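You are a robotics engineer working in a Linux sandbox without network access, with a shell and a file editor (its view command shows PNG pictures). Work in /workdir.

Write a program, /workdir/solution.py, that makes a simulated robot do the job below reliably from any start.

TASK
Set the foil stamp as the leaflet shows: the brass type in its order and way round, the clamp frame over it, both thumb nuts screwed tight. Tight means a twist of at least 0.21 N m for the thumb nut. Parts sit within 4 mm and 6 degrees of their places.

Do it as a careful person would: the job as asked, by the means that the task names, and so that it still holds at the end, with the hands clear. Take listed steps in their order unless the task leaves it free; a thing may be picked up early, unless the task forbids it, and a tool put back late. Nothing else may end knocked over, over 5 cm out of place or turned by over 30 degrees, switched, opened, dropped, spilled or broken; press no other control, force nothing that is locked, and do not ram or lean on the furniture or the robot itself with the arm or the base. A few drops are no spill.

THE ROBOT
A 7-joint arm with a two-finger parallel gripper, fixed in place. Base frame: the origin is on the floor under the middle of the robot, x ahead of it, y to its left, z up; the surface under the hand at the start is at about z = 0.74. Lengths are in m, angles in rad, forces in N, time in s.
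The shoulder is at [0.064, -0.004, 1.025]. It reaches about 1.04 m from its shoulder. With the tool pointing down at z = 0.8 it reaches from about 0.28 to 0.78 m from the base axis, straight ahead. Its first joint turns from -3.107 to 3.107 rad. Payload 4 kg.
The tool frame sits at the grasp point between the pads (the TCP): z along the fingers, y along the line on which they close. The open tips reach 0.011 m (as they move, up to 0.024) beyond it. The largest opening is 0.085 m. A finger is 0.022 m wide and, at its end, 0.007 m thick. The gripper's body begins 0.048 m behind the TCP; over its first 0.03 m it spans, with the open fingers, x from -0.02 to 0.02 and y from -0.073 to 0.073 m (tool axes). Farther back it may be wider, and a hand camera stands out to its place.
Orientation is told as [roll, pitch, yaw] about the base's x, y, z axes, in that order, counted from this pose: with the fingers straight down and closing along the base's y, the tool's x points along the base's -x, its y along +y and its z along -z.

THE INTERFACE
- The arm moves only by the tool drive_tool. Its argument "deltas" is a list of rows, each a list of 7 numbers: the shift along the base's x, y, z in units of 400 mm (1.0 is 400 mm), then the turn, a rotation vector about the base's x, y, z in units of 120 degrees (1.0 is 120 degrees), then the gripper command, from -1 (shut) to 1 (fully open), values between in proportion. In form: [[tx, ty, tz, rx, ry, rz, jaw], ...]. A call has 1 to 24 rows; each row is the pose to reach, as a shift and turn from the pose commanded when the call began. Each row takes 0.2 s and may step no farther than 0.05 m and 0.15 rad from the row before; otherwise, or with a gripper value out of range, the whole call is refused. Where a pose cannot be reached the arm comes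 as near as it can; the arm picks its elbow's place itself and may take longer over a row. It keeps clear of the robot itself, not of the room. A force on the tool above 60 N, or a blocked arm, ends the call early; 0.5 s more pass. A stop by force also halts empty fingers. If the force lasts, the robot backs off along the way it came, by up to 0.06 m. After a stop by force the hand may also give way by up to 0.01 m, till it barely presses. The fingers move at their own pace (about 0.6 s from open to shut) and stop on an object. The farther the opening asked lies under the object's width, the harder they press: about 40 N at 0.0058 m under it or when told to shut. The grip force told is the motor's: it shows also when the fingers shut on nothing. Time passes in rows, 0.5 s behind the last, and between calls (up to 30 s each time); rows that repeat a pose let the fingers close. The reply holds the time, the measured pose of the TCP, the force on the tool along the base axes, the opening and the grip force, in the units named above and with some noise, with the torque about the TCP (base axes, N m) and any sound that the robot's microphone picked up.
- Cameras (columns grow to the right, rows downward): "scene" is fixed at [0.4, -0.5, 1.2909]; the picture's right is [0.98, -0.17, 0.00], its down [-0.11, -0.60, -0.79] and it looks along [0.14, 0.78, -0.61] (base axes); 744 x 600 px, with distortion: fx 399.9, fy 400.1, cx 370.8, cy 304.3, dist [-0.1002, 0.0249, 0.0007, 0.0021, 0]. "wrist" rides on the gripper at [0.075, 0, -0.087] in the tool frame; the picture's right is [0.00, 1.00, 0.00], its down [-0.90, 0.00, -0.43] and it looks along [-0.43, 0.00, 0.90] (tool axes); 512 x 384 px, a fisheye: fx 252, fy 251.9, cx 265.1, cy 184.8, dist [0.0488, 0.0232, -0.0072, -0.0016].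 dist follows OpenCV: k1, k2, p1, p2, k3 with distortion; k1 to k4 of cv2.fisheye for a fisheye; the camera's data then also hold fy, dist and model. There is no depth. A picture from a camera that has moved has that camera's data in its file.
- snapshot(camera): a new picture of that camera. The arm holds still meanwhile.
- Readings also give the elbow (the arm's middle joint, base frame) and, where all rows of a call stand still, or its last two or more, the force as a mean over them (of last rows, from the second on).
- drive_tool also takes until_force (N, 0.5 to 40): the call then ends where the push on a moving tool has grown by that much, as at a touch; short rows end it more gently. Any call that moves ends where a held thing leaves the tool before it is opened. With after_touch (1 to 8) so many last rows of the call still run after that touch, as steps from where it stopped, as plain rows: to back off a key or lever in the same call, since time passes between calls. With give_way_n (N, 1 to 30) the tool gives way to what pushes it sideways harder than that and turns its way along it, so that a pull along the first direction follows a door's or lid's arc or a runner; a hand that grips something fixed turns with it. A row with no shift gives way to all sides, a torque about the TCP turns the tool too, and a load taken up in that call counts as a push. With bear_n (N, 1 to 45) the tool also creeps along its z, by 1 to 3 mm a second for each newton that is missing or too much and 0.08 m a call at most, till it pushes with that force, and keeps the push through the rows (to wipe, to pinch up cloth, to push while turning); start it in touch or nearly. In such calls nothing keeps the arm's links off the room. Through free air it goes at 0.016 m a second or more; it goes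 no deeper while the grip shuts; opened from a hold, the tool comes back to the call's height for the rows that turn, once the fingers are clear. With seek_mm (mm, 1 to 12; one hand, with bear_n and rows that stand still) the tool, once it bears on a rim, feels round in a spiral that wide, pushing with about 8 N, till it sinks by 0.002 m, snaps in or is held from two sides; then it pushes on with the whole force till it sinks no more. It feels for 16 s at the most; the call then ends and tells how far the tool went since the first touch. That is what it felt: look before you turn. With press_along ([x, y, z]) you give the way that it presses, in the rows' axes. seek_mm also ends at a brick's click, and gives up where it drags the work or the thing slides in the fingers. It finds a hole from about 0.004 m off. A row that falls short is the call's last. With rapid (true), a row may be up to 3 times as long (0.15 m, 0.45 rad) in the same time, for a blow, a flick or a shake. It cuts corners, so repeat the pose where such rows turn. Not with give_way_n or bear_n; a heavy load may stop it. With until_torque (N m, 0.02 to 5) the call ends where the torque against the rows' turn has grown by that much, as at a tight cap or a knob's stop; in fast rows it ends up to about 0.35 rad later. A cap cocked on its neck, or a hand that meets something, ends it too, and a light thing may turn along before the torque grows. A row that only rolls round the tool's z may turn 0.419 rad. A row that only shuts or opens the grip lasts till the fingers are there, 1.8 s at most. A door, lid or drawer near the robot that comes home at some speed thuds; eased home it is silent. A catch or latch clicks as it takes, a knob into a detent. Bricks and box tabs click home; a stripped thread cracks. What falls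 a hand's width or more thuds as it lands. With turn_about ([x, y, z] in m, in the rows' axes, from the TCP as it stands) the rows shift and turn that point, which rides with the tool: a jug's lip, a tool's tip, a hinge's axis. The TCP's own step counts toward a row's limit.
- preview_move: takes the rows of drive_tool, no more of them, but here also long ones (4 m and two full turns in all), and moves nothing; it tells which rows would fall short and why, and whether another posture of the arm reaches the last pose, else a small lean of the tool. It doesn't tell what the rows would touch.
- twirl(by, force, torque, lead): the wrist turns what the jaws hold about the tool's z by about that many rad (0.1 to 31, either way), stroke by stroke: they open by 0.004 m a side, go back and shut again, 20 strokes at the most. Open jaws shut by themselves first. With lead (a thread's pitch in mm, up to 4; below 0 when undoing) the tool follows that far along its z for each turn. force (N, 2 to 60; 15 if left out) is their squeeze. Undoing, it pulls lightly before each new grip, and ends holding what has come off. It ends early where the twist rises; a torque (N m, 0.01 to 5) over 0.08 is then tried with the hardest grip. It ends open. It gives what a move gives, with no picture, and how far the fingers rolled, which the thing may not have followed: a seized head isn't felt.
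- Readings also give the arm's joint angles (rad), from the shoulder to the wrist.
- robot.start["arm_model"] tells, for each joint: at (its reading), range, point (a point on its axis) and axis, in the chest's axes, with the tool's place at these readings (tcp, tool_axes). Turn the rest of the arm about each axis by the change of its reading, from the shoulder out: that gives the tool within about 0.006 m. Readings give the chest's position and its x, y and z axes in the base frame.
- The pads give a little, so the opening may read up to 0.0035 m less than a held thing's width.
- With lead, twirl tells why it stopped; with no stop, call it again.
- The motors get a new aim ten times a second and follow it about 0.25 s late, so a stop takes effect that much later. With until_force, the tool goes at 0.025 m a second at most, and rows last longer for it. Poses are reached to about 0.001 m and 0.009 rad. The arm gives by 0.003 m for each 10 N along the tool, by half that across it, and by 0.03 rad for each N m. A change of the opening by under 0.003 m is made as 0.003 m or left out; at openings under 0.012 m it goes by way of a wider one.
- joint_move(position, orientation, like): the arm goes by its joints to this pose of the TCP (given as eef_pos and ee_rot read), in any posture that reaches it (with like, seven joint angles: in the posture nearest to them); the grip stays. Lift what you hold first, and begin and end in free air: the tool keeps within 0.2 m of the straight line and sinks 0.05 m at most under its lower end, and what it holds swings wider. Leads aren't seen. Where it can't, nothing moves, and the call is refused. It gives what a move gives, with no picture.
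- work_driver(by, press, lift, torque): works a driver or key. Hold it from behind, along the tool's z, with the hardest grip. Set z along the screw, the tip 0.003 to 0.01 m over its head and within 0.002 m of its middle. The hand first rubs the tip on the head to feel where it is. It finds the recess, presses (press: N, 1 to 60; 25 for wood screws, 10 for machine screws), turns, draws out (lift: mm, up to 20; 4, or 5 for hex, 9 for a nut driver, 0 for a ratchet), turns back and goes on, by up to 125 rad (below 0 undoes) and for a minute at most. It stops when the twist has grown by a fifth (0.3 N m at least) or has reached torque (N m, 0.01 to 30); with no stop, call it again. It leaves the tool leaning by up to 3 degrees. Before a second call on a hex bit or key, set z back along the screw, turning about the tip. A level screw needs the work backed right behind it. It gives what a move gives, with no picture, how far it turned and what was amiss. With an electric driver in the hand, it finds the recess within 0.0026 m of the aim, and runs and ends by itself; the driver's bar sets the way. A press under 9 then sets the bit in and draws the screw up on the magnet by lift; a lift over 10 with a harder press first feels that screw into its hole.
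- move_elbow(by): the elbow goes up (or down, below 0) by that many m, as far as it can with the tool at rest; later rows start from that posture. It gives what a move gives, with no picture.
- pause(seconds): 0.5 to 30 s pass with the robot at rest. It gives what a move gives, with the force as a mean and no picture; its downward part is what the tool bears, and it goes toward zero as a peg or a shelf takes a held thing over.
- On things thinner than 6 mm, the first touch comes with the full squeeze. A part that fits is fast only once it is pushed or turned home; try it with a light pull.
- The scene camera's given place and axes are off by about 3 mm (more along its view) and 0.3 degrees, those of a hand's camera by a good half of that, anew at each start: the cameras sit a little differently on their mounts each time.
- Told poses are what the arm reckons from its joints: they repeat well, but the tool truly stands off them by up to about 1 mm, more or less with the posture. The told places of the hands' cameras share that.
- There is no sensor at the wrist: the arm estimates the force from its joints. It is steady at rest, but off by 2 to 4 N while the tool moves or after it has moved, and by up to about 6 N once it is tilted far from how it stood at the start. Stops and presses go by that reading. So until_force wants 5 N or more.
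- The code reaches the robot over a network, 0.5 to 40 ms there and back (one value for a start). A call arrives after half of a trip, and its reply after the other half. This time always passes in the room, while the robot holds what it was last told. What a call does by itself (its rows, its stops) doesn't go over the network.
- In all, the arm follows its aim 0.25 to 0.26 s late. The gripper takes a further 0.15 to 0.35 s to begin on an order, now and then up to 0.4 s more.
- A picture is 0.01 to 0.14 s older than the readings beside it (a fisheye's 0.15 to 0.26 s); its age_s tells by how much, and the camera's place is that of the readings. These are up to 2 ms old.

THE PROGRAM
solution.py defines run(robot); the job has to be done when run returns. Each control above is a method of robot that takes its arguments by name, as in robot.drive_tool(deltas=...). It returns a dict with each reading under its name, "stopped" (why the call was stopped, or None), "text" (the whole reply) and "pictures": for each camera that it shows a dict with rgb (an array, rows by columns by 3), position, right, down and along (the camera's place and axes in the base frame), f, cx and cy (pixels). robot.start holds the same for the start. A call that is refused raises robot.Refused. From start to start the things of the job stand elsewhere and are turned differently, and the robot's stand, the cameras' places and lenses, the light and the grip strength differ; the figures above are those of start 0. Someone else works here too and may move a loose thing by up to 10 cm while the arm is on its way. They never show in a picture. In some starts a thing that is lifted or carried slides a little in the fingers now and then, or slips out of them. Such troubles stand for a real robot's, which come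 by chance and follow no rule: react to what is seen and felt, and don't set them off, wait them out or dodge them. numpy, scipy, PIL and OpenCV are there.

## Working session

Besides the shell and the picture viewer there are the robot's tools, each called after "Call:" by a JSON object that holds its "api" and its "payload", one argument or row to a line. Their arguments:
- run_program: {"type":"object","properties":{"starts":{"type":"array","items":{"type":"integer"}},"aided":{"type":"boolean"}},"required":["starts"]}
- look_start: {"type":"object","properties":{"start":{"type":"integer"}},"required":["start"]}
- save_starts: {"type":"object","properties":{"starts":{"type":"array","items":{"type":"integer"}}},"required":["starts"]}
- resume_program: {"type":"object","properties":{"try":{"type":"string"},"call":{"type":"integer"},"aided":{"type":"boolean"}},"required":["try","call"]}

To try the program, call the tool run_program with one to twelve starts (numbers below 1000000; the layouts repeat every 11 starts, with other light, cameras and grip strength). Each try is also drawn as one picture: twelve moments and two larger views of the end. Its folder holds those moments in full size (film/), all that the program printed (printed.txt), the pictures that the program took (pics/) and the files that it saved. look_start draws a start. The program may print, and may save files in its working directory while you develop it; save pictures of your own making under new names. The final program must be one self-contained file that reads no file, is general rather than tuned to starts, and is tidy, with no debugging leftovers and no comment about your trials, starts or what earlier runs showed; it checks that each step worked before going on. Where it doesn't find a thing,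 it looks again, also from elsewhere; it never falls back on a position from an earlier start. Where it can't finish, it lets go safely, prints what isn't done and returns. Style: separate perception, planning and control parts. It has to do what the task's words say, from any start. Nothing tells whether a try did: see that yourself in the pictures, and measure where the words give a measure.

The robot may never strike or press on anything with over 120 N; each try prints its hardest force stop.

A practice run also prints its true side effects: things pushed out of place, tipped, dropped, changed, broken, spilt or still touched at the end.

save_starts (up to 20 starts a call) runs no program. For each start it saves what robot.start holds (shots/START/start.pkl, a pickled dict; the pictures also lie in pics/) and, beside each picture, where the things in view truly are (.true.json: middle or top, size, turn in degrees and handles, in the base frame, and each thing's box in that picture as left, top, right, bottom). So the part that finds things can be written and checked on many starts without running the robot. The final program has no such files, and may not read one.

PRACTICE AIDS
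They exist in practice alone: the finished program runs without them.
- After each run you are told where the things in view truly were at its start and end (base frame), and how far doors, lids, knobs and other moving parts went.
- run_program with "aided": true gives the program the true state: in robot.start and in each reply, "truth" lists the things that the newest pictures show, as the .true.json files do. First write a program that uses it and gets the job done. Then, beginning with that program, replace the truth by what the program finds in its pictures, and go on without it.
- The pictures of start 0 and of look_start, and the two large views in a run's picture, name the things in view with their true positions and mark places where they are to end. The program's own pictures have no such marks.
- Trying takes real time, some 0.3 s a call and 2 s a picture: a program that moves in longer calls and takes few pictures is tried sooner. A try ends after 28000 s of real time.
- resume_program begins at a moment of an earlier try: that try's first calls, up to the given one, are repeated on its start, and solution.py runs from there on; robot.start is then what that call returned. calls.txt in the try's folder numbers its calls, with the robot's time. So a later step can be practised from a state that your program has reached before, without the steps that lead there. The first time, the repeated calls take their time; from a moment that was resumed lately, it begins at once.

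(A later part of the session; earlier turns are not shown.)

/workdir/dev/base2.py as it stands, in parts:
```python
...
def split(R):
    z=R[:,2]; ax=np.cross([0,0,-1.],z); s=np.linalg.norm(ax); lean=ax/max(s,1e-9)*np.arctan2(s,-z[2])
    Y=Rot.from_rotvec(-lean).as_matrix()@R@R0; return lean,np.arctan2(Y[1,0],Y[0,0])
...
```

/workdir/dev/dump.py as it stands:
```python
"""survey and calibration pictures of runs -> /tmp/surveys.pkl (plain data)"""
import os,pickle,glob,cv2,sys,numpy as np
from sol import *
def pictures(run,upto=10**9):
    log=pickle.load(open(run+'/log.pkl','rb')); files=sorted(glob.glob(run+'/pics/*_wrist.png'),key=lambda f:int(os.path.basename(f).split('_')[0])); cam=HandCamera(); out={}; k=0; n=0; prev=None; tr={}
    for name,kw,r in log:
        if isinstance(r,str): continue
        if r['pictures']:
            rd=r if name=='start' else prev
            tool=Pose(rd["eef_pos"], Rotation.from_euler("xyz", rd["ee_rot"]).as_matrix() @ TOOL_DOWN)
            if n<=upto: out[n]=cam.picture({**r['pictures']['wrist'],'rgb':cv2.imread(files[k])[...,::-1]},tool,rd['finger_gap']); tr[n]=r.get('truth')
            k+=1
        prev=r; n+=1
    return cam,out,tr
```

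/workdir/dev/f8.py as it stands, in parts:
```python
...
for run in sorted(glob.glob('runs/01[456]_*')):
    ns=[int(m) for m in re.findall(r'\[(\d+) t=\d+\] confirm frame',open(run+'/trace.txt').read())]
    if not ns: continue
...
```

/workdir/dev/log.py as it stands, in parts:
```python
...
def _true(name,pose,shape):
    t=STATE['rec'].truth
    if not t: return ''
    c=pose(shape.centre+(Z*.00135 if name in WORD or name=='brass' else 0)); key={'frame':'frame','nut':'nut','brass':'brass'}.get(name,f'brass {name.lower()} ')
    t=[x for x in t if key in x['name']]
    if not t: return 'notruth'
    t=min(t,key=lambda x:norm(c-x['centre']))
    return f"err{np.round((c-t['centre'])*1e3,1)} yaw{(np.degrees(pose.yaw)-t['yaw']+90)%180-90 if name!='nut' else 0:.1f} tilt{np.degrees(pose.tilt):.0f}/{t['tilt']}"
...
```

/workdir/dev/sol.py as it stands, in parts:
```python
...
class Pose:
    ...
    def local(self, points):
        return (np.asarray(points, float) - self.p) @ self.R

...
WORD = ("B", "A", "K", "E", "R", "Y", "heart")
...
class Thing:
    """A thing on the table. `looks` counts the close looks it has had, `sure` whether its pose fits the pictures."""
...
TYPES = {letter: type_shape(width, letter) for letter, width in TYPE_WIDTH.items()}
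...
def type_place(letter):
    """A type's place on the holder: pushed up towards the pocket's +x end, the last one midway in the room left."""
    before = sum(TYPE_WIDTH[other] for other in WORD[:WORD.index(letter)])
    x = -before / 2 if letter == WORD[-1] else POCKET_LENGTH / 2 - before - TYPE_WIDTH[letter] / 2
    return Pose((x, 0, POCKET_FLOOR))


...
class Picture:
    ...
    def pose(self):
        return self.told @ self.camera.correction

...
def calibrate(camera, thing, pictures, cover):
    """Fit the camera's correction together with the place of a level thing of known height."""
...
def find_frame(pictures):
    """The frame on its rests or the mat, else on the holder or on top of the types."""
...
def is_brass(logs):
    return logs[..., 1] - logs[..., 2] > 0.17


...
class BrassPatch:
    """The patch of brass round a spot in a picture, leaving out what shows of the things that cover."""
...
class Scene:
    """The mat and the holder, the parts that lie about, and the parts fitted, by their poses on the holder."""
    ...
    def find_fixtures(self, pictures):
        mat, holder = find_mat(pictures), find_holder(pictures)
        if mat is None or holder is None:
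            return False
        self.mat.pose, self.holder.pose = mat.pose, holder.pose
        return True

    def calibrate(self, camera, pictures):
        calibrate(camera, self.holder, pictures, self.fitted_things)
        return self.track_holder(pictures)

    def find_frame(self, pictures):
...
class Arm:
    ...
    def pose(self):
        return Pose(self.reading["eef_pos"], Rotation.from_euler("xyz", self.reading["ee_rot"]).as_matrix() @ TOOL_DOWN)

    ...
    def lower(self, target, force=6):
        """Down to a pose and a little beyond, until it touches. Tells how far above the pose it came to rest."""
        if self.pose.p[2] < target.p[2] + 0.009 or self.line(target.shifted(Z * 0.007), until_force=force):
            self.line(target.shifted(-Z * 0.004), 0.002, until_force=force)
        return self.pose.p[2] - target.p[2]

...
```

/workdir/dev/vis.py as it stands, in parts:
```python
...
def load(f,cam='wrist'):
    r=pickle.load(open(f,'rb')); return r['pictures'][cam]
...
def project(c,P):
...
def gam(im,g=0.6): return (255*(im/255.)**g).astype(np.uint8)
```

Call:
{"api": "run_program", "payload": {
  "starts": [211,212,213,214,215,216,217,218,219,220],
  "aided": true
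}}

```text
start 211: the program ran to its end; ended at 1376 s after 648 calls; force stops 0; side effects: none; picture: runs/022_start211/film.png
truly, at the start (base frame, m): brass heart type middle [0.728, 0.075, 0.76], turned 6.0 degrees; brass y type middle [0.584, 0.283, 0.76], turned -20.0 degrees; brass r type middle [0.696, -0.235, 0.76], turned -117.0 degrees; brass e type middle [0.549, 0.347, 0.76], turned -170.0 degrees; brass k type middle [0.574, -0.238, 0.76], turned -99.0 degrees; brass a type middle [0.589, -0.112, 0.76], turned 148.0 degrees; brass b type middle [0.713, 0.413, 0.76], turned 166.0 degrees; clamp frame middle [0.537, 0.1, 0.758], turned -90.0 degrees; thumb nut middle [0.343, -0.035, 0.746], turned -93.0 degrees; thumb nut middle [0.422, -0.141, 0.746], turned -139.0 degrees; type work board middle [0.622, 0.1, 0.748], turned -90.0 degrees; type holder middle [0.642, 0.1, 0.763], turned -90.0 degrees
truly, at the end (base frame, m): brass heart type middle [0.642, 0.165, 0.768], turned -90.0 degrees; brass y type middle [0.641, 0.139, 0.768], turned -90.0 degrees; brass r type middle [0.642, 0.117, 0.768], turned -90.0 degrees; brass e type middle [0.642, 0.097, 0.768], turned -90.0 degrees; brass k type middle [0.642, 0.077, 0.768], turned -90.0 degrees; brass a type middle [0.642, 0.053, 0.768], turned -90.0 degrees; brass b type middle [0.642, 0.03, 0.768], turned -90.0 degrees; clamp frame middle [0.642, 0.1, 0.764], turned -90.0 degrees; thumb nut middle [0.642, 0.22, 0.772], turned -179.0 degrees; thumb nut middle [0.642, -0.02, 0.772], turned -44.0 degrees; type holder middle [0.642, 0.1, 0.763], turned -90.0 degrees; type work board middle [0.622, 0.1, 0.748], turned -90.0 degrees; foil stamp leaflet middle [0.889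, 0.094, 0.873], turned -91.0 degrees
Trouble: the arm was stopped on its way (chaos).
Trouble: the arm was stopped on its way (chaos).
The stamp is set and both thumb nuts are tight.

start 212: the program ran to its end; ended at 1546 s after 691 calls; force stops 0; side effects: none; picture: runs/022_start212/film.png
truly, at the start (base frame, m): brass heart type middle [0.734, 0.222, 0.76], turned 178.0 degrees; brass y type middle [0.755, 0.335, 0.76], turned -18.0 degrees; brass r type middle [0.677, -0.224, 0.76], turned 94.0 degrees; brass e type middle [0.423, 0.271, 0.752], turned -104.0 degrees; brass k type middle [0.675, -0.171, 0.76], turned 24.0 degrees; brass a type middle [0.748, -0.039, 0.76], turned -13.0 degrees; brass b type middle [0.629, 0.431, 0.76], turned -179.0 degrees; clamp frame middle [0.537, 0.1, 0.758], turned -90.0 degrees; thumb nut middle [0.511, -0.075, 0.754], turned 170.0 degrees; thumb nut middle [0.468, -0.199, 0.752], turned -41.0 degrees
truly, at the end (base frame, m): brass heart type middle [0.643, 0.166, 0.768], turned -91.0 degrees; brass y type middle [0.642, 0.138, 0.768], turned -90.0 degrees; brass r type middle [0.642, 0.116, 0.768], turned -90.0 degrees; brass e type middle [0.642, 0.096, 0.768], turned -90.0 degrees; brass k type middle [0.642, 0.076, 0.768], turned -90.0 degrees; brass a type middle [0.642, 0.052, 0.768], turned -90.0 degrees; brass b type middle [0.641, 0.03, 0.768], turned -90.0 degrees; clamp frame middle [0.642, 0.099, 0.764], turned -90.0 degrees; thumb nut middle [0.642, -0.02, 0.772], turned -90.0 degrees; thumb nut middle [0.643, 0.22, 0.772], turned 164.0 degrees; type holder middle [0.642, 0.1, 0.763], turned -90.0 degrees; type work board middle [0.622, 0.1, 0.748], turned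 -90.0 degrees; foil stamp leaflet middle [0.89, 0.049, 0.873], turned -90.0 degrees
Trouble: the arm was stopped on its way (chaos).
Trouble: the arm was stopped on its way (chaos).
The stamp is set and both thumb nuts are tight.

start 213: the program ran to its end; ended at 1199 s after 573 calls; force stops 0; side effects: none; picture: runs/022_start213/film.png
truly, at the start (base frame, m): brass heart type middle [0.735, 0.199, 0.76], turned 162.0 degrees; brass y type middle [0.598, 0.368, 0.76], turned 91.0 degrees; brass r type middle [0.621, -0.264, 0.76], turned 169.0 degrees; brass e type middle [0.552, 0.413, 0.756], turned -141.0 degrees; brass k type middle [0.581, -0.187, 0.76], turned 107.0 degrees; brass a type middle [0.746, -0.095, 0.76], turned -121.0 degrees; brass b type middle [0.714, 0.342, 0.76], turned -148.0 degrees; clamp frame middle [0.537, 0.05, 0.758], turned -90.0 degrees; thumb nut middle [0.554, -0.284, 0.754], turned 2.0 degrees; thumb nut middle [0.386, -0.165, 0.746], turned 73.0 degrees
truly, at the end (base frame, m): brass heart type middle [0.642, 0.115, 0.768], turned -90.0 degrees; brass y type middle [0.642, 0.088, 0.768], turned -90.0 degrees; brass r type middle [0.642, 0.066, 0.768], turned -90.0 degrees; brass e type middle [0.641, 0.046, 0.768], turned -90.0 degrees; brass k type middle [0.642, 0.026, 0.768], turned -90.0 degrees; brass a type middle [0.641, 0.002, 0.768], turned -90.0 degrees; brass b type middle [0.641, -0.02, 0.768], turned -90.0 degrees; clamp frame middle [0.642, 0.05, 0.764], turned -90.0 degrees; thumb nut middle [0.642, -0.07, 0.772], turned -145.0 degrees; thumb nut middle [0.642, 0.17, 0.772], turned -43.0 degrees; type holder middle [0.642, 0.05, 0.763], turned -90.0 degrees; type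 work board middle [0.622, 0.05, 0.748], turned -90.0 degrees; foil stamp leaflet middle [0.899, 0.021, 0.873], turned -90.0 degrees
Trouble: the arm was stopped on its way (stopped in row 10: the held thing left the tool; the commanded pose is now the measured one).
Trouble: the arm was stopped on its way (chaos).
The stamp is set and both thumb nuts are tight.

start 214: the program ran to its end; ended at 1420 s after 682 calls; force stops 0; side effects: none; picture: runs/022_start214/film.png
truly, at the start (base frame, m): brass heart type middle [0.597, 0.089, 0.76], turned -149.0 degrees; brass y type middle [0.626, 0.228, 0.76], turned 14.0 degrees; brass r type middle [0.612, -0.359, 0.76], turned -18.0 degrees; brass e type middle [0.55, 0.283, 0.752], turned -125.0 degrees; brass k type middle [0.736, -0.367, 0.76], turned -7.0 degrees; brass a type middle [0.727, -0.07, 0.76], turned 163.0 degrees; brass b type middle [0.719, 0.277, 0.75], turned 86.0 degrees; clamp frame middle [0.537, -0.1, 0.758], turned -90.0 degrees; thumb nut middle [0.543, -0.492, 0.746], turned 123.0 degrees; thumb nut middle [0.507, -0.44, 0.754], turned -16.0 degrees
truly, at the end (base frame, m): brass heart type middle [0.642, -0.034, 0.768], turned -90.0 degrees; brass y type middle [0.642, -0.061, 0.768], turned -90.0 degrees; brass r type middle [0.642, -0.084, 0.768], turned -90.0 degrees; brass e type middle [0.642, -0.103, 0.768], turned -90.0 degrees; brass k type middle [0.642, -0.123, 0.768], turned -90.0 degrees; brass a type middle [0.641, -0.147, 0.768], turned -90.0 degrees; brass b type middle [0.642, -0.17, 0.768], turned -90.0 degrees; clamp frame middle [0.641, -0.101, 0.764], turned -90.0 degrees; thumb nut middle [0.642, -0.22, 0.772], turned -48.0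 degrees; thumb nut middle [0.642, 0.02, 0.772], turned -96.0 degrees; type holder middle [0.642, -0.1, 0.763], turned -90.0 degrees; type work board middle [0.622, -0.1, 0.748], turned -90.0 degrees; foil stamp leaflet middle [0.888, -0.076, 0.873], turned -90.0 degrees
Trouble: the arm was stopped on its way (chaos).
Trouble: the arm was stopped on its way (chaos).
The stamp is set and both thumb nuts are tight.

start 215: the program ran to its end; ended at 1480 s after 836 calls; force stops 0; side effects: none; picture: runs/022_start215/film.png
truly, at the start (base frame, m): brass heart type middle [0.739, 0.231, 0.76], turned 101.0 degrees; brass y type middle [0.741, 0.366, 0.76], turned -9.0 degrees; brass r type middle [0.746, -0.192, 0.76], turned 162.0 degrees; brass e type middle [0.602, 0.34, 0.76], turned -90.0 degrees; brass k type middle [0.788, -0.245, 0.76], turned -159.0 degrees; brass a type middle [0.699, -0.126, 0.76], turned 180.0 degrees; brass b type middle [0.629, 0.378, 0.76], turned 71.0 degrees; clamp frame middle [0.587, 0.05, 0.758], turned -90.0 degrees; thumb nut middle [0.62, -0.335, 0.746], turned -79.0 degrees; thumb nut middle [0.537, -0.18, 0.754], turned -135.0 degrees; type work board middle [0.672, 0.05, 0.748], turned -90.0 degrees; type holder middle [0.692, 0.05, 0.763], turned -90.0 degrees
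truly, at the end (base frame, m): brass heart type middle [0.739, 0.231, 0.76], turned 101.0 degrees; brass y type middle [0.741, 0.366, 0.76], turned -9.0 degrees; brass r type middle [0.746, -0.192, 0.76], turned 162.0 degrees; brass e type middle [0.581, 0.249, 0.76], turned -80.0 degrees; brass k type middle [0.788, -0.245, 0.76], turned -159.0 degrees; brass a type middle [0.697, -0.014, 0.791], turned -106.0 degrees; brass b type middle [0.693, -0.019, 0.768], turned -89.0 degrees; clamp frame middle [0.587, 0.05, 0.758], turned -90.0 degrees; thumb nut middle [0.62, -0.335, 0.746], turned -79.0 degrees; thumb nut middle [0.537, -0.18, 0.754], turned -135.0 degrees; type holder middle [0.692, 0.05, 0.763], turned -90.0 degrees; type work board middle [0.672, 0.05, 0.748], turned -90.0 degrees; foil stamp leaflet middle [0.941, 0.113, 0.873], turned -92.0 degrees
Trouble: the arm was stopped on its way (chaos).
Trouble: the part 'A' was not found or not taken up.
Trouble: the part 'A' was not found or not taken up.
Trouble: the part 'A' was not found or not taken up.
Trouble: the part 'A' was not found or not taken up.
Trouble: the arm does not reach a pose.
Not done: type A is not set.
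Not done: type K is not set.
Not done: type E is not set.
Not done: type R is not set.
Not done: type Y is not set.
Not done: type heart is not set.
Not done: the clamp frame is not on.
Not done: a thumb nut is not tight.
Not done: a thumb nut is not tight.

start 216: the program ran to its end; ended at 687 s after 389 calls; force stops 0; side effects: none; picture: runs/022_start216/film.png
truly, at the start (base frame, m): brass heart type middle [0.72, 0.289, 0.76], turned -172.0 degrees; brass y type middle [0.638, 0.407, 0.76], turned 33.0 degrees; brass r type middle [0.613, -0.182, 0.76], turned 104.0 degrees; brass e type middle [0.515, 0.283, 0.76], turned 41.0 degrees; brass k type middle [0.656, -0.279, 0.752], turned -136.0 degrees; brass a type middle [0.755, -0.079, 0.76], turned -23.0 degrees; brass b type middle [0.624, 0.331, 0.76], turned -69.0 degrees; clamp frame middle [0.537, 0.1, 0.758], turned -90.0 degrees; thumb nut middle [0.549, -0.069, 0.754], turned 150.0 degrees; thumb nut middle [0.482, -0.203, 0.754], turned 89.0 degrees; type work board middle [0.622, 0.1, 0.748], turned -90.0 degrees; type holder middle [0.642, 0.1, 0.763], turned -90.0 degrees
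truly, at the end (base frame, m): brass heart type middle [0.72, 0.289, 0.76], turned -172.0 degrees; brass y type middle [0.638, 0.407, 0.76], turned 33.0 degrees; brass r type middle [0.613, -0.182, 0.76], turned 104.0 degrees; brass e type middle [0.515, 0.283, 0.76], turned 41.0 degrees; brass k type middle [0.635, 0.001, 0.773], turned -51.0 degrees; brass a type middle [0.642, 0.055, 0.768], turned -91.0 degrees; brass b type middle [0.642, 0.032, 0.768], turned -91.0 degrees; clamp frame middle [0.537, 0.1, 0.758], turned -90.0 degrees; thumb nut middle [0.549, -0.069, 0.754], turned 150.0 degrees; thumb nut middle [0.482, -0.203, 0.754], turned 89.0 degrees; type holder middle [0.642, 0.1, 0.763], turned -90.0 degrees; type work board middle [0.622, 0.1, 0.748], turned -90.0 degrees; foil stamp leaflet middle [0.899, 0.078, 0.873], turned -90.0 degrees
Trouble: the arm was stopped on its way (chaos).
Trouble: the arm was stopped on its way (chaos).
Trouble: there is no safe way to grip a part.
Trouble: there is no safe way to grip a part.
Trouble: there is no safe way to grip a part.
Trouble: there is no safe way to grip a part.
Not done: type K is not set.
Not done: type E is not set.
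Not done: type R is not set.
Not done: type Y is not set.
Not done: type heart is not set.
Not done: the clamp frame is not on.
Not done: a thumb nut is not tight.
Not done: a thumb nut is not tight.

start 217: the program ran to its end; ended at 1450 s after 701 calls; force stops 0; side effects: none; picture: runs/022_start217/film.png
truly, at the start (base frame, m): brass heart type middle [0.708, 0.058, 0.76], turned 147.0 degrees; brass y type middle [0.676, 0.383, 0.752], turned 125.0 degrees; brass r type middle [0.58, -0.222, 0.76], turned -40.0 degrees; brass e type middle [0.488, 0.207, 0.76], turned -174.0 degrees; brass k type middle [0.704, -0.237, 0.76], turned 89.0 degrees; brass a type middle [0.735, -0.017, 0.76], turned 145.0 degrees; brass b type middle [0.602, 0.334, 0.76], turned 106.0 degrees; clamp frame middle [0.537, 0.0, 0.758], turned -90.0 degrees; thumb nut middle [0.474, -0.374, 0.746], turned -28.0 degrees; thumb nut middle [0.361, -0.273, 0.746], turned -57.0 degrees; type work board middle [0.622, 0.0, 0.748], turned -90.0 degrees; type holder middle [0.642, 0.0, 0.763], turned -90.0 degrees
truly, at the end (base frame, m): brass heart type middle [0.642, 0.066, 0.768], turned -90.0 degrees; brass y type middle [0.642, 0.039, 0.768], turned -90.0 degrees; brass r type middle [0.642, 0.016, 0.768], turned -90.0 degrees; brass e type middle [0.642, -0.003, 0.768], turned -90.0 degrees; brass k type middle [0.642, -0.023, 0.768], turned -90.0 degrees; brass a type middle [0.642, -0.047, 0.768], turned -90.0 degrees; brass b type middle [0.642, -0.07, 0.768], turned -90.0 degrees; clamp frame middle [0.643, 0.001, 0.764], turned -90.0 degrees; thumb nut middle [0.642, -0.12, 0.772], turned 132.0 degrees; thumb nut middle [0.642, 0.12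, 0.772], turned -167.0 degrees; type holder middle [0.642, 0.0, 0.763], turned -90.0 degrees; type work board middle [0.622, 0.0, 0.748], turned -90.0 degrees; foil stamp leaflet middle [0.891, -0.01, 0.873], turned -88.0 degrees
Trouble: the arm was stopped on its way (stopped in row 10: the held thing left the tool; the commanded pose is now the measured one).
Trouble: the arm was stopped on its way (chaos).
Trouble: the arm was stopped on its way (chaos).
The stamp is set and both thumb nuts are tight.

start 218: the program ran to its end; ended at 1396 s after 689 calls; force stops 0; side effects: none; picture: runs/022_start218/film.png
truly, at the start (base frame, m): brass heart type middle [0.783, 0.195, 0.76], turned 65.0 degrees; brass y type middle [0.648, 0.444, 0.752], turned 122.0 degrees; brass r type middle [0.704, -0.188, 0.76], turned -86.0 degrees; brass e type middle [0.494, 0.27, 0.749], turned 166.0 degrees; brass k type middle [0.67, -0.277, 0.76], turned -45.0 degrees; brass a type middle [0.778, 0.083, 0.76], turned 71.0 degrees; brass b type middle [0.688, 0.278, 0.76], turned 99.0 degrees; clamp frame middle [0.587, 0.05, 0.758], turned -90.0 degrees; thumb nut middle [0.45, -0.039, 0.746], turned 61.0 degrees; thumb nut middle [0.523, -0.119, 0.754], turned 140.0 degrees
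truly, at the end (base frame, m): brass heart type middle [0.693, 0.115, 0.768], turned -90.0 degrees; brass y type middle [0.692, 0.088, 0.768], turned -90.0 degrees; brass r type middle [0.692, 0.066, 0.768], turned -90.0 degrees; brass e type middle [0.693, 0.046, 0.768], turned -90.0 degrees; brass k type middle [0.692, 0.026, 0.768], turned -90.0 degrees; brass a type middle [0.692, 0.002, 0.768], turned -90.0 degrees; brass b type middle [0.693, -0.02, 0.768], turned -90.0 degrees; clamp frame middle [0.693, 0.05, 0.764], turned -90.0 degrees; thumb nut middle [0.692, 0.17, 0.772], turned -138.0 degrees; thumb nut middle [0.692, -0.07, 0.772], turned -179.0 degrees; type holder middle [0.692, 0.05, 0.763], turned -90.0 degrees; type work board middle [0.672, 0.05, 0.748], turned -90.0 degrees; foil stamp leaflet middle [0.939, 0.05, 0.873], turned -90.0 degrees
Trouble: the arm was stopped on its way (chaos).
Trouble: the arm was stopped on its way (chaos).
The stamp is set and both thumb nuts are tight.

start 219: the program ran to its end; ended at 1879 s after 1001 calls; force stops 0; side effects: none; picture: runs/022_start219/film.png
truly, at the start (base frame, m): brass heart type middle [0.752, 0.117, 0.76], turned -4.0 degrees; brass y type middle [0.689, 0.32, 0.76], turned 126.0 degrees; brass r type middle [0.634, -0.227, 0.76], turned 162.0 degrees; brass e type middle [0.545, 0.168, 0.76], turned -84.0 degrees; brass k type middle [0.769, -0.283, 0.76], turned -157.0 degrees; brass a type middle [0.771, 0.062, 0.76], turned 170.0 degrees; brass b type middle [0.751, 0.242, 0.76], turned -111.0 degrees; clamp frame middle [0.587, 0.0, 0.758], turned -90.0 degrees; thumb nut middle [0.563, -0.284, 0.754], turned 140.0 degrees; thumb nut middle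 [0.497, -0.171, 0.746], turned -30.0 degrees
truly, at the end (base frame, m): brass heart type middle [0.769, 0.203, 0.76], turned -4.0 degrees; brass y type middle [0.689, 0.32, 0.76], turned 126.0 degrees; brass r type middle [0.634, -0.227, 0.76], turned 162.0 degrees; brass e type middle [0.545, 0.168, 0.76], turned -84.0 degrees; brass k type middle [0.769, -0.283, 0.76], turned -157.0 degrees; brass a type middle [0.682, -0.046, 0.773], turned 8.0 degrees; brass b type middle [0.692, -0.07, 0.768], turned -90.0 degrees; clamp frame middle [0.587, 0.0, 0.758], turned -90.0 degrees; thumb nut middle [0.563, -0.284, 0.754], turned 140.0 degrees; thumb nut middle [0.497, -0.171, 0.746], turned -30.0 degrees; type work board middle [0.672, 0.0, 0.748], turned -90.0 degrees; type holder middle [0.692, 0.0, 0.763], turned -90.0 degrees; foil stamp leaflet middle [0.94, 0.002, 0.873], turned -90.0 degrees
Trouble: the arm was stopped on its way (chaos).
Trouble: the part 'A' was not found or not taken up.
Trouble: the part 'A' was not found or not taken up.
Trouble: the part 'A' was not found or not taken up.
ure())
                    ~~~~~~~~~~~~~~~~^^
  File "solution.py", line 1510, in picture
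    self.reading = self.call("pause", seconds=0.5)
                   ~~~~~~~~~^^^^^^^^^^^^^^^^^^^^^^
  File "solution.py", line 1947, in w
    try: r=f(*a,**k)
           ~^^^^^^^^
  File "solution.py", line 1504, in call
    return getattr(self.robot, control)(**arguments)
           ~~~~~~~~~~~~~~~~~~~~~~~~~~~~^^^^^^^^^^^^^
  File "solution.py", line 1921, in f
    if s.n>1000: raise RuntimeError('dev cap on calls')
                 ^^^^^^^^^^^^^^^^^^^^^^^^^^^^^^^^^^^^^^
RuntimeError: dev cap on calls

start 220: the program ran to its end; ended at 1636 s after 1001 calls; force stops 0; side effects: fs nut0 is still touched; picture: runs/022_start220/film.png
truly, at the start (base frame, m): brass heart type middle [0.732, 0.223, 0.76], turned 112.0 degrees; brass y type middle [0.698, 0.332, 0.76], turned 139.0 degrees; brass r type middle [0.675, -0.265, 0.756], turned -169.0 degrees; brass e type middle [0.49, 0.326, 0.76], turned -152.0 degrees; brass k type middle [0.733, -0.236, 0.76], turned 148.0 degrees; brass a type middle [0.745, 0.157, 0.76], turned -6.0 degrees; brass b type middle [0.587, 0.478, 0.752], turned -92.0 degrees; clamp frame middle [0.537, 0.1, 0.758], turned -90.0 degrees; thumb nut middle [0.547, -0.245, 0.754], turned -69.0 degrees; thumb nut middle [0.335, -0.108, 0.746], turned 108.0 degrees; type work board middle [0.622, 0.1, 0.748], turned -90.0 degrees; type holder middle [0.642, 0.1, 0.763], turned -90.0 degrees
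truly, at the end (base frame, m): brass heart type middle [0.642, 0.166, 0.768], turned -91.0 degrees; brass y type middle [0.642, 0.139, 0.768], turned -90.0 degrees; brass r type middle [0.642, 0.116, 0.768], turned -90.0 degrees; brass e type middle [0.641, 0.097, 0.768], turned -90.0 degrees; brass k type middle [0.642, 0.076, 0.768], turned -90.0 degrees; brass a type middle [0.642, 0.052, 0.768], turned -90.0 degrees; brass b type middle [0.642, 0.03, 0.768], turned -90.0 degrees; clamp frame middle [0.641, 0.099, 0.764], turned -90.0 degrees; thumb nut middle [0.641, -0.021, 0.787], turned 51.0 degrees; thumb nut middle [0.335, -0.108, 0.746], turned 108.0 degrees; type holder middle [0.642, 0.1, 0.763], turned -90.0 degrees; type work board middle [0.622, 0.1, 0.748], turned -90.0 degrees; foil stamp leaflet middle [0.898, 0.107, 0.873], turned -91.0 degrees
Trouble: the arm was stopped on its way (chaos).
Trouble: the part 'A' was not found or not taken up.
Trouble: the arm was stopped on its way (chaos).
line 1519, in drive
    self.reading = self.call("drive_tool", deltas=np.array(rows).tolist(), **options)
                   ~~~~~~~~~^^^^^^^^^^^^^^^^^^^^^^^^^^^^^^^^^^^^^^^^^^^^^^^^^^^^^^^^^
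  File "solution.py", line 1947, in w
    try: r=f(*a,**k)
           ~^^^^^^^^
  File "solution.py", line 1504, in call
    return getattr(self.robot, control)(**arguments)
           ~~~~~~~~~~~~~~~~~~~~~~~~~~~~^^^^^^^^^^^^^
  File "solution.py", line 1921, in f
    if s.n>1000: raise RuntimeError('dev cap on calls')
                 ^^^^^^^^^^^^^^^^^^^^^^^^^^^^^^^^^^^^^^
RuntimeError: dev cap on calls
```

```bash
cd /workdir && for s in 215 216 219 220; do echo == $s; grep -A11 "CHAOS drop" runs/022_start$s/trace.txt | grep -v "move_elbow\|joint_move\|chaos)" | cut -d'|' -f1 | cut -c1-150; done; grep "MISHAP" runs/022_start215/trace.txt | tail -1; grep -B6 "does not reach" runs/022_start215/trace.txt | cut -c1-150
```

```text
== 215
[103 t=162] CHAOS drop A [64.73  0.99 82.  ]
[116 t=177] examine A?(691,6) -> brass?(691,6) err[-0.8 24.7 -7.7] yaw88.5 tilt0/0 
[125 t=203] examine brass?(691,6) -> brass?(691,6) err[-0.8 24.7 -7.7] yaw88.5 tilt0/0 
[134 t=230] examine brass?(691,6) -> brass?(691,6) err[-0.8 24.7 -7.7] yaw88.5 tilt0/0 
[143 t=257] examine K?(790,-247) -> K(788,-246) err[-0.  -0.6  0.3] yaw0.4 tilt0/0
[152 t=272] examine heart?(738,230) -> heart(739,230) err[-0.1 -0.6  0.3] yaw-0.3 tilt0/0
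[161 t=285] examine Y?(742,365) -> Y(741,366) err[ 0.3 -0.5  0.3] yaw0.2 tilt0/0
[170 t=300] examine R?(746,-194) -> R(746,-192) err[-0.3 -0.5  0.3] yaw-0.0 tilt0/0
[180 t=316] examine B?(572,247) -> E(581,248) err[ 0.4 -0.8  0.3] yaw0.1 tilt0/0
== 216
[98 t=150] CHAOS drop A [58.81 11.25 82.  ]
[112 t=167] examine A?(642,54) -> brass?(642,54) err[-0.2 23.9 -7.7] yaw67.3 tilt0/0 
[115 t=194] confirm brass True d[0.0 0.3 0.0]r[0.3 -0.0 -0.0] sup 0.82 err[ 0.3 -0.9 -0. ] yaw-0.0 tilt107/106
[120 t=199] look_in_hand brass d[0.1 0.0 -0.1]r[0.0 0.0 0.0] sup 0.71 err[ 0.3 -0.7  0. ] yaw0.0 tilt108/106
[121 t=200] pick brass True lean 0 gap 0.0256 grip 21.9 q[0.176, 0.894, 0.077, 1.257, -0.066, 1.002, -0.115]
[124 t=205] look_in_hand brass d[0.0 -0.2 -0.1]r[0.0 -0.0 -0.0] sup 0.70 err[-0.  -1.4  0.6] yaw-0.6 tilt104/102
[126 t=208] lower 0.8 d[0.0 -0.5 -0.8]r[-0.2 0.1 0.3] F[0.1, -0.7, 1.3]
[128 t=210] put_down at [ 521.27 -151.12  765.07] tilt 104
[137 t=222] examine brass?(642,54) -> brass?(642,54) err[-0.2 23.9 -7.7] yaw67.3 tilt0/0 
[146 t=249] examine brass?(642,54) -> brass?(642,54) err[-0.2 23.9 -7.7] yaw67.3 tilt0/0 
--
[267 t=466] CHAOS drop K [80.46  2.33 82.  ]
[280 t=482] examine K?(642,78) -> brass?(642,78) err[-0.4 23.5 -7.7] yaw-45.5 tilt0/0 
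[290 t=506] examine brass?(642,78) -> brass?(642,78) err[-0.4 23.5 -7.7] yaw-45.5 tilt0/0 
[299 t=528] examine brass?(642,78) -> brass?(642,78) err[-0.4 23.5 -7.7] yaw-45.5 tilt0/0 
[308 t=550] examine K?(632,-7) -> K(635,-1) err[ 0.3 -1.6  0.5] yaw-0.5 tilt0/0
[308 t=550] MISHAP restage there is no safe way to grip a part
[317 t=565] examine K?(635,-1) -> K(635,-1) err[ 0.4 -1.7  0.5] yaw-0.5 tilt1/0
[317 t=565] MISHAP restage there is no safe way to grip a part
[327 t=581] examine K?(635,-1) -> K(635,-0) err[ 0.5 -1.5  0.5] yaw-0.3 tilt0/0
== 219
[126 t=202] CHAOS drop A [37.65  5.36 82.  ]
[139 t=218] examine A?(693,-46) -> brass?(693,-46) err[ 10.6   0.5 -12.7] yaw-17.7 tilt0/107 
[148 t=244] examine brass?(693,-46) -> brass?(693,-46) err[ 10.6   0.5 -12.7] yaw-17.7 tilt0/107 
[157 t=270] examine brass?(693,-46) -> brass?(693,-46) err[ 10.6   0.5 -12.7] yaw-17.7 tilt0/107 
[166 t=296] examine K?(768,-282) -> K(769,-283) err[ 0.1 -0.4  0.2] yaw0.5 tilt0/0
[176 t=313] examine Y?(689,318) -> Y(689,320) err[ 0.3 -0.   0.3] yaw-0.1 tilt0/0
[185 t=328] examine R?(636,-227) -> R(634,-227) err[ 0.1 -0.1  0.2] yaw0.1 tilt0/0
[194 t=342] examine E?(545,168) -> E(545,168) err[0.4 0.  0.2] yaw-0.2 tilt0/0
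[208 t=360] search frame(587,0) heart?(749,115) brass?(686,-44) E?(545,168) R?(634,-227) Y?(687,318) nut?(562,-283) nut?(500,-169)
[218 t=381] examine brass?(686,-44) -> brass?(686,-44) err[  4.    2.  -12.8] yaw-8.0 tilt0/107 
== 220
[111 t=167] CHAOS drop A [39.5  7.9 82. ]
[125 t=184] examine A?(641,54) -> brass?(641,54) err[ 10.4  -2.1 -13.7] yaw12.3 tilt0/104 
[134 t=210] examine brass?(641,54) -> brass?(641,54) err[ 10.4  -2.1 -13.7] yaw12.3 tilt0/104 
[143 t=236] examine brass?(641,54) -> brass?(641,54) err[ 10.4  -2.1 -13.7] yaw12.3 tilt0/104 
[154 t=266] examine brass?(672,-262) -> R(675,-265,t17) err[-0.3 -0.1  0.3] yaw-0.0 tilt17/18
[164 t=284] examine Y?(696,332) -> Y(697,332) err[-0.5  0.3  0.2] yaw0.3 tilt0/0
[174 t=300] examine K?(734,-237) -> K(733,-236) err[-0.3  0.   0.3] yaw-0.3 tilt0/0
[183 t=315] examine heart?(731,223) -> heart(731,223) err[-0.6  0.1  0.3] yaw0.4 tilt0/0
[193 t=330] examine E?(487,326) -> E(490,326) err[-0.3  0.1  0.2] yaw0.2 tilt0/0
--
[639 t=1112] CHAOS drop K [90.93 20.52 82.  ]
[653 t=1130] examine K?(652,44) -> brass?(652,44) err[ 9.5 -9.9 -7.7] yaw57.6 tilt0/0 
[662 t=1152] examine brass?(652,44) -> brass?(652,44) err[ 9.5 -9.9 -7.7] yaw57.6 tilt0/0 
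[671 t=1174] examine brass?(652,44) -> brass?(652,44) err[ 9.5 -9.9 -7.7] yaw57.6 tilt0/0 
[680 t=1196] examine E?(490,326) -> E(490,326) err[-0.3  0.3  0.2] yaw-0.1 tilt0/0
[692 t=1214] examine R?(675,-265) -> R(675,-265,t17) err[-0.3 -0.1  0.4] yaw-0.2 tilt17/18
[702 t=1230] examine Y?(696,331) -> Y(698,332) err[-0.4  0.2  0.3] yaw0.0 tilt0/0
[711 t=1244] examine heart?(711,11) -> brass(711,10,t89) err[-1.3 -0.5  0.5] yaw7.6 tilt90/90
[715 t=1253] confirm brass True d[-0.0 -0.0 -0.4]r[-0.0 -0.1 0.0] sup 0.77 err[-1.  -0.3  0.5] yaw7.7 tilt90/90
[720 t=1258] look_in_hand brass d[-0.3 -0.1 -0.6]r[-0.1 0.0 0.0] sup 0.85 err[-0.8  0.   1. ] yaw7.8 tilt89/90
[835 t=1478] MISHAP travel the arm does not reach a pose
[800 t=1402] examine A?(739,237) -> heart(739,230) err[-0.2 -0.8  0.2] yaw-0.6 tilt0/0
[802 t=1416] joint_move  [0.843, 0.616, 0.037, 1.353, 0.182, 1.398, -2.429] None
[815 t=1434] search frame(586,49) E?(750,-187) heart?(740,228) A?(783,-244) Y?(747,365) A?(729,-12) E?(580,247) nut?(537,-179) nut?(615,-335)
[824 t=1454] examine A?(783,-244) -> K(788,-246) err[-0.1 -0.8  0.3] yaw0.5 tilt0/0
[824 t=1454] MISHAP fetch the part 'A' was not found or not taken up
[833 t=1474] joint_move  [-0.033, 0.586, 0.007, 1.538, -0.005, 1.018, 0.012] None
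[835 t=1478] MISHAP travel the arm does not reach a pose
```

```bash
cd /workdir && cat > dev/n9.py <<'EOF'
from dump import *
import re,sys,vis
os.makedirs('/tmp/drops',exist_ok=True)
run=sys.argv[1]; T=open(run+'/trace.txt').read().split('\n')
drops=[(int(m[1]),m[2]) for l in T for m in [re.match(r'\[(\d+) t=\d+\] CHAOS drop (\w+)',l)] if m and m[2] in WORD]
if drops:
    cam,ps,tr=pictures(run,drops[-1][0]+45)
    first=[ps[k] for k in sorted(ps)][1:12]; sc=Scene(); sc.find_fixtures(first[:5]); sc.calibrate(cam,first[5:]); sc.find_frame(first)
    for n,name in drops:
        ends=[int(m[1]) for l in T for m in [re.match(r'\[(\d+) t=\d+\] examine',l)] if m and n<int(m[1])<n+45]
        stop=min([int(m[1]) for l in T for m in [re.match(r'\[(\d+) t=\d+\] confirm',l)] if m and n<int(m[1])]+[10**9])
        groups=[[k for k in ps if k<=e][-3:] for e in ends if e<stop]
        t=[x for k in groups[0] for x in tr[k] or [] if f'brass {name.lower()} ' in x['name']]
        if not t: continue
        t=t[0]; sc.fitted=[Thing(l,TYPES[l],type_place(l)) for l in WORD[:WORD.index(name)]]
        for g in groups:
            for k in g: ps[k].rgb=ps[k].rgb.astype(np.float32)
        pickle.dump((sc,name,t,[[ps[k] for k in g] for g in groups[:3]],run),open(f'/tmp/drops/{os.path.basename(run)}_{name}.pkl','wb'))
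        print(run,name,np.round(sc.holder.pose.local(t['centre'])*1e3),t['tilt'],len(groups))
EOF
ls -d runs/022_* runs/020_start145 runs/020_start133 | xargs -P2 -n1 ./py dev/n9.py; cat > dev/n10.py <<'EOF'
from dump import *
import vis,sys
rows=[]
for f in sys.argv[1:]:
    sc,name,t,groups,run=pickle.load(open('/tmp/drops/'+f+'.pkl','rb')); row=[]
    for p in groups[0]:
        c=p.project(np.array(t['centre'])); o=np.round(c).astype(int)-60
        def crop(im): return cv2.resize(cv2.copyMakeBorder(im,99,99,99,99,0)[o[1]+99:o[1]+219,o[0]+99:o[0]+219],None,fx=2,fy=2,interpolation=cv2.INTER_CUBIC)
        row.append(vis.gam(np.clip(crop(p.rgb),0,255),.7)); b=BrassPatch(p,np.array(t['centre']),sc.fitted_things)
        row.append(np.clip(crop(np.dstack([is_brass(p.logs)*255.,b.mask*255.,b.clear*120.])),0,255).astype(np.uint8))
    rows.append(np.hstack(row))
cv2.imwrite('/tmp/n1.png',np.vstack(rows)[...,::-1])
EOF
./py dev/n10.py 022_start215_A 022_start219_A 022_start220_A
```

```text
runs/020_start133 heart [-53.  54.  12.] 0 1
runs/020_start145 heart [-72.   4.  27.] 73 4
runs/022_start211 A [ 57. -67.  12.] 180 3
runs/022_start211 K [ 90. -15.  25.] 0 2
runs/022_start212 A [-5.  2. 22.] 106 1
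runs/022_start212 K [131.  55.  14.] 106 4
runs/022_start213 E [-45. -24.  25.] 0 2
runs/022_start214 A [ 27. -18.  27.] 106 1
runs/022_start214 K [ 15. -66.  12.] 180 3
runs/022_start215 A [63.  1. 43.] 0 4
runs/022_start216 A [18.  1. 22.] 106 1
runs/022_start216 K [98. -7. 25.] 0 4
runs/022_start217 A [ 31. -52.  12.] 180 3
runs/022_start217 K [99. 22. 25.] 0 4
runs/022_start218 A [-3. -0. 20.] 180 1
runs/022_start218 K [181. -12.  14.] 106 1
runs/022_start219 A [ 46. -10.  25.] 107 4
runs/022_start220 A [ 44. -11.  26.] 104 4
runs/022_start220 K [90. 69. 11.] 90 4
```

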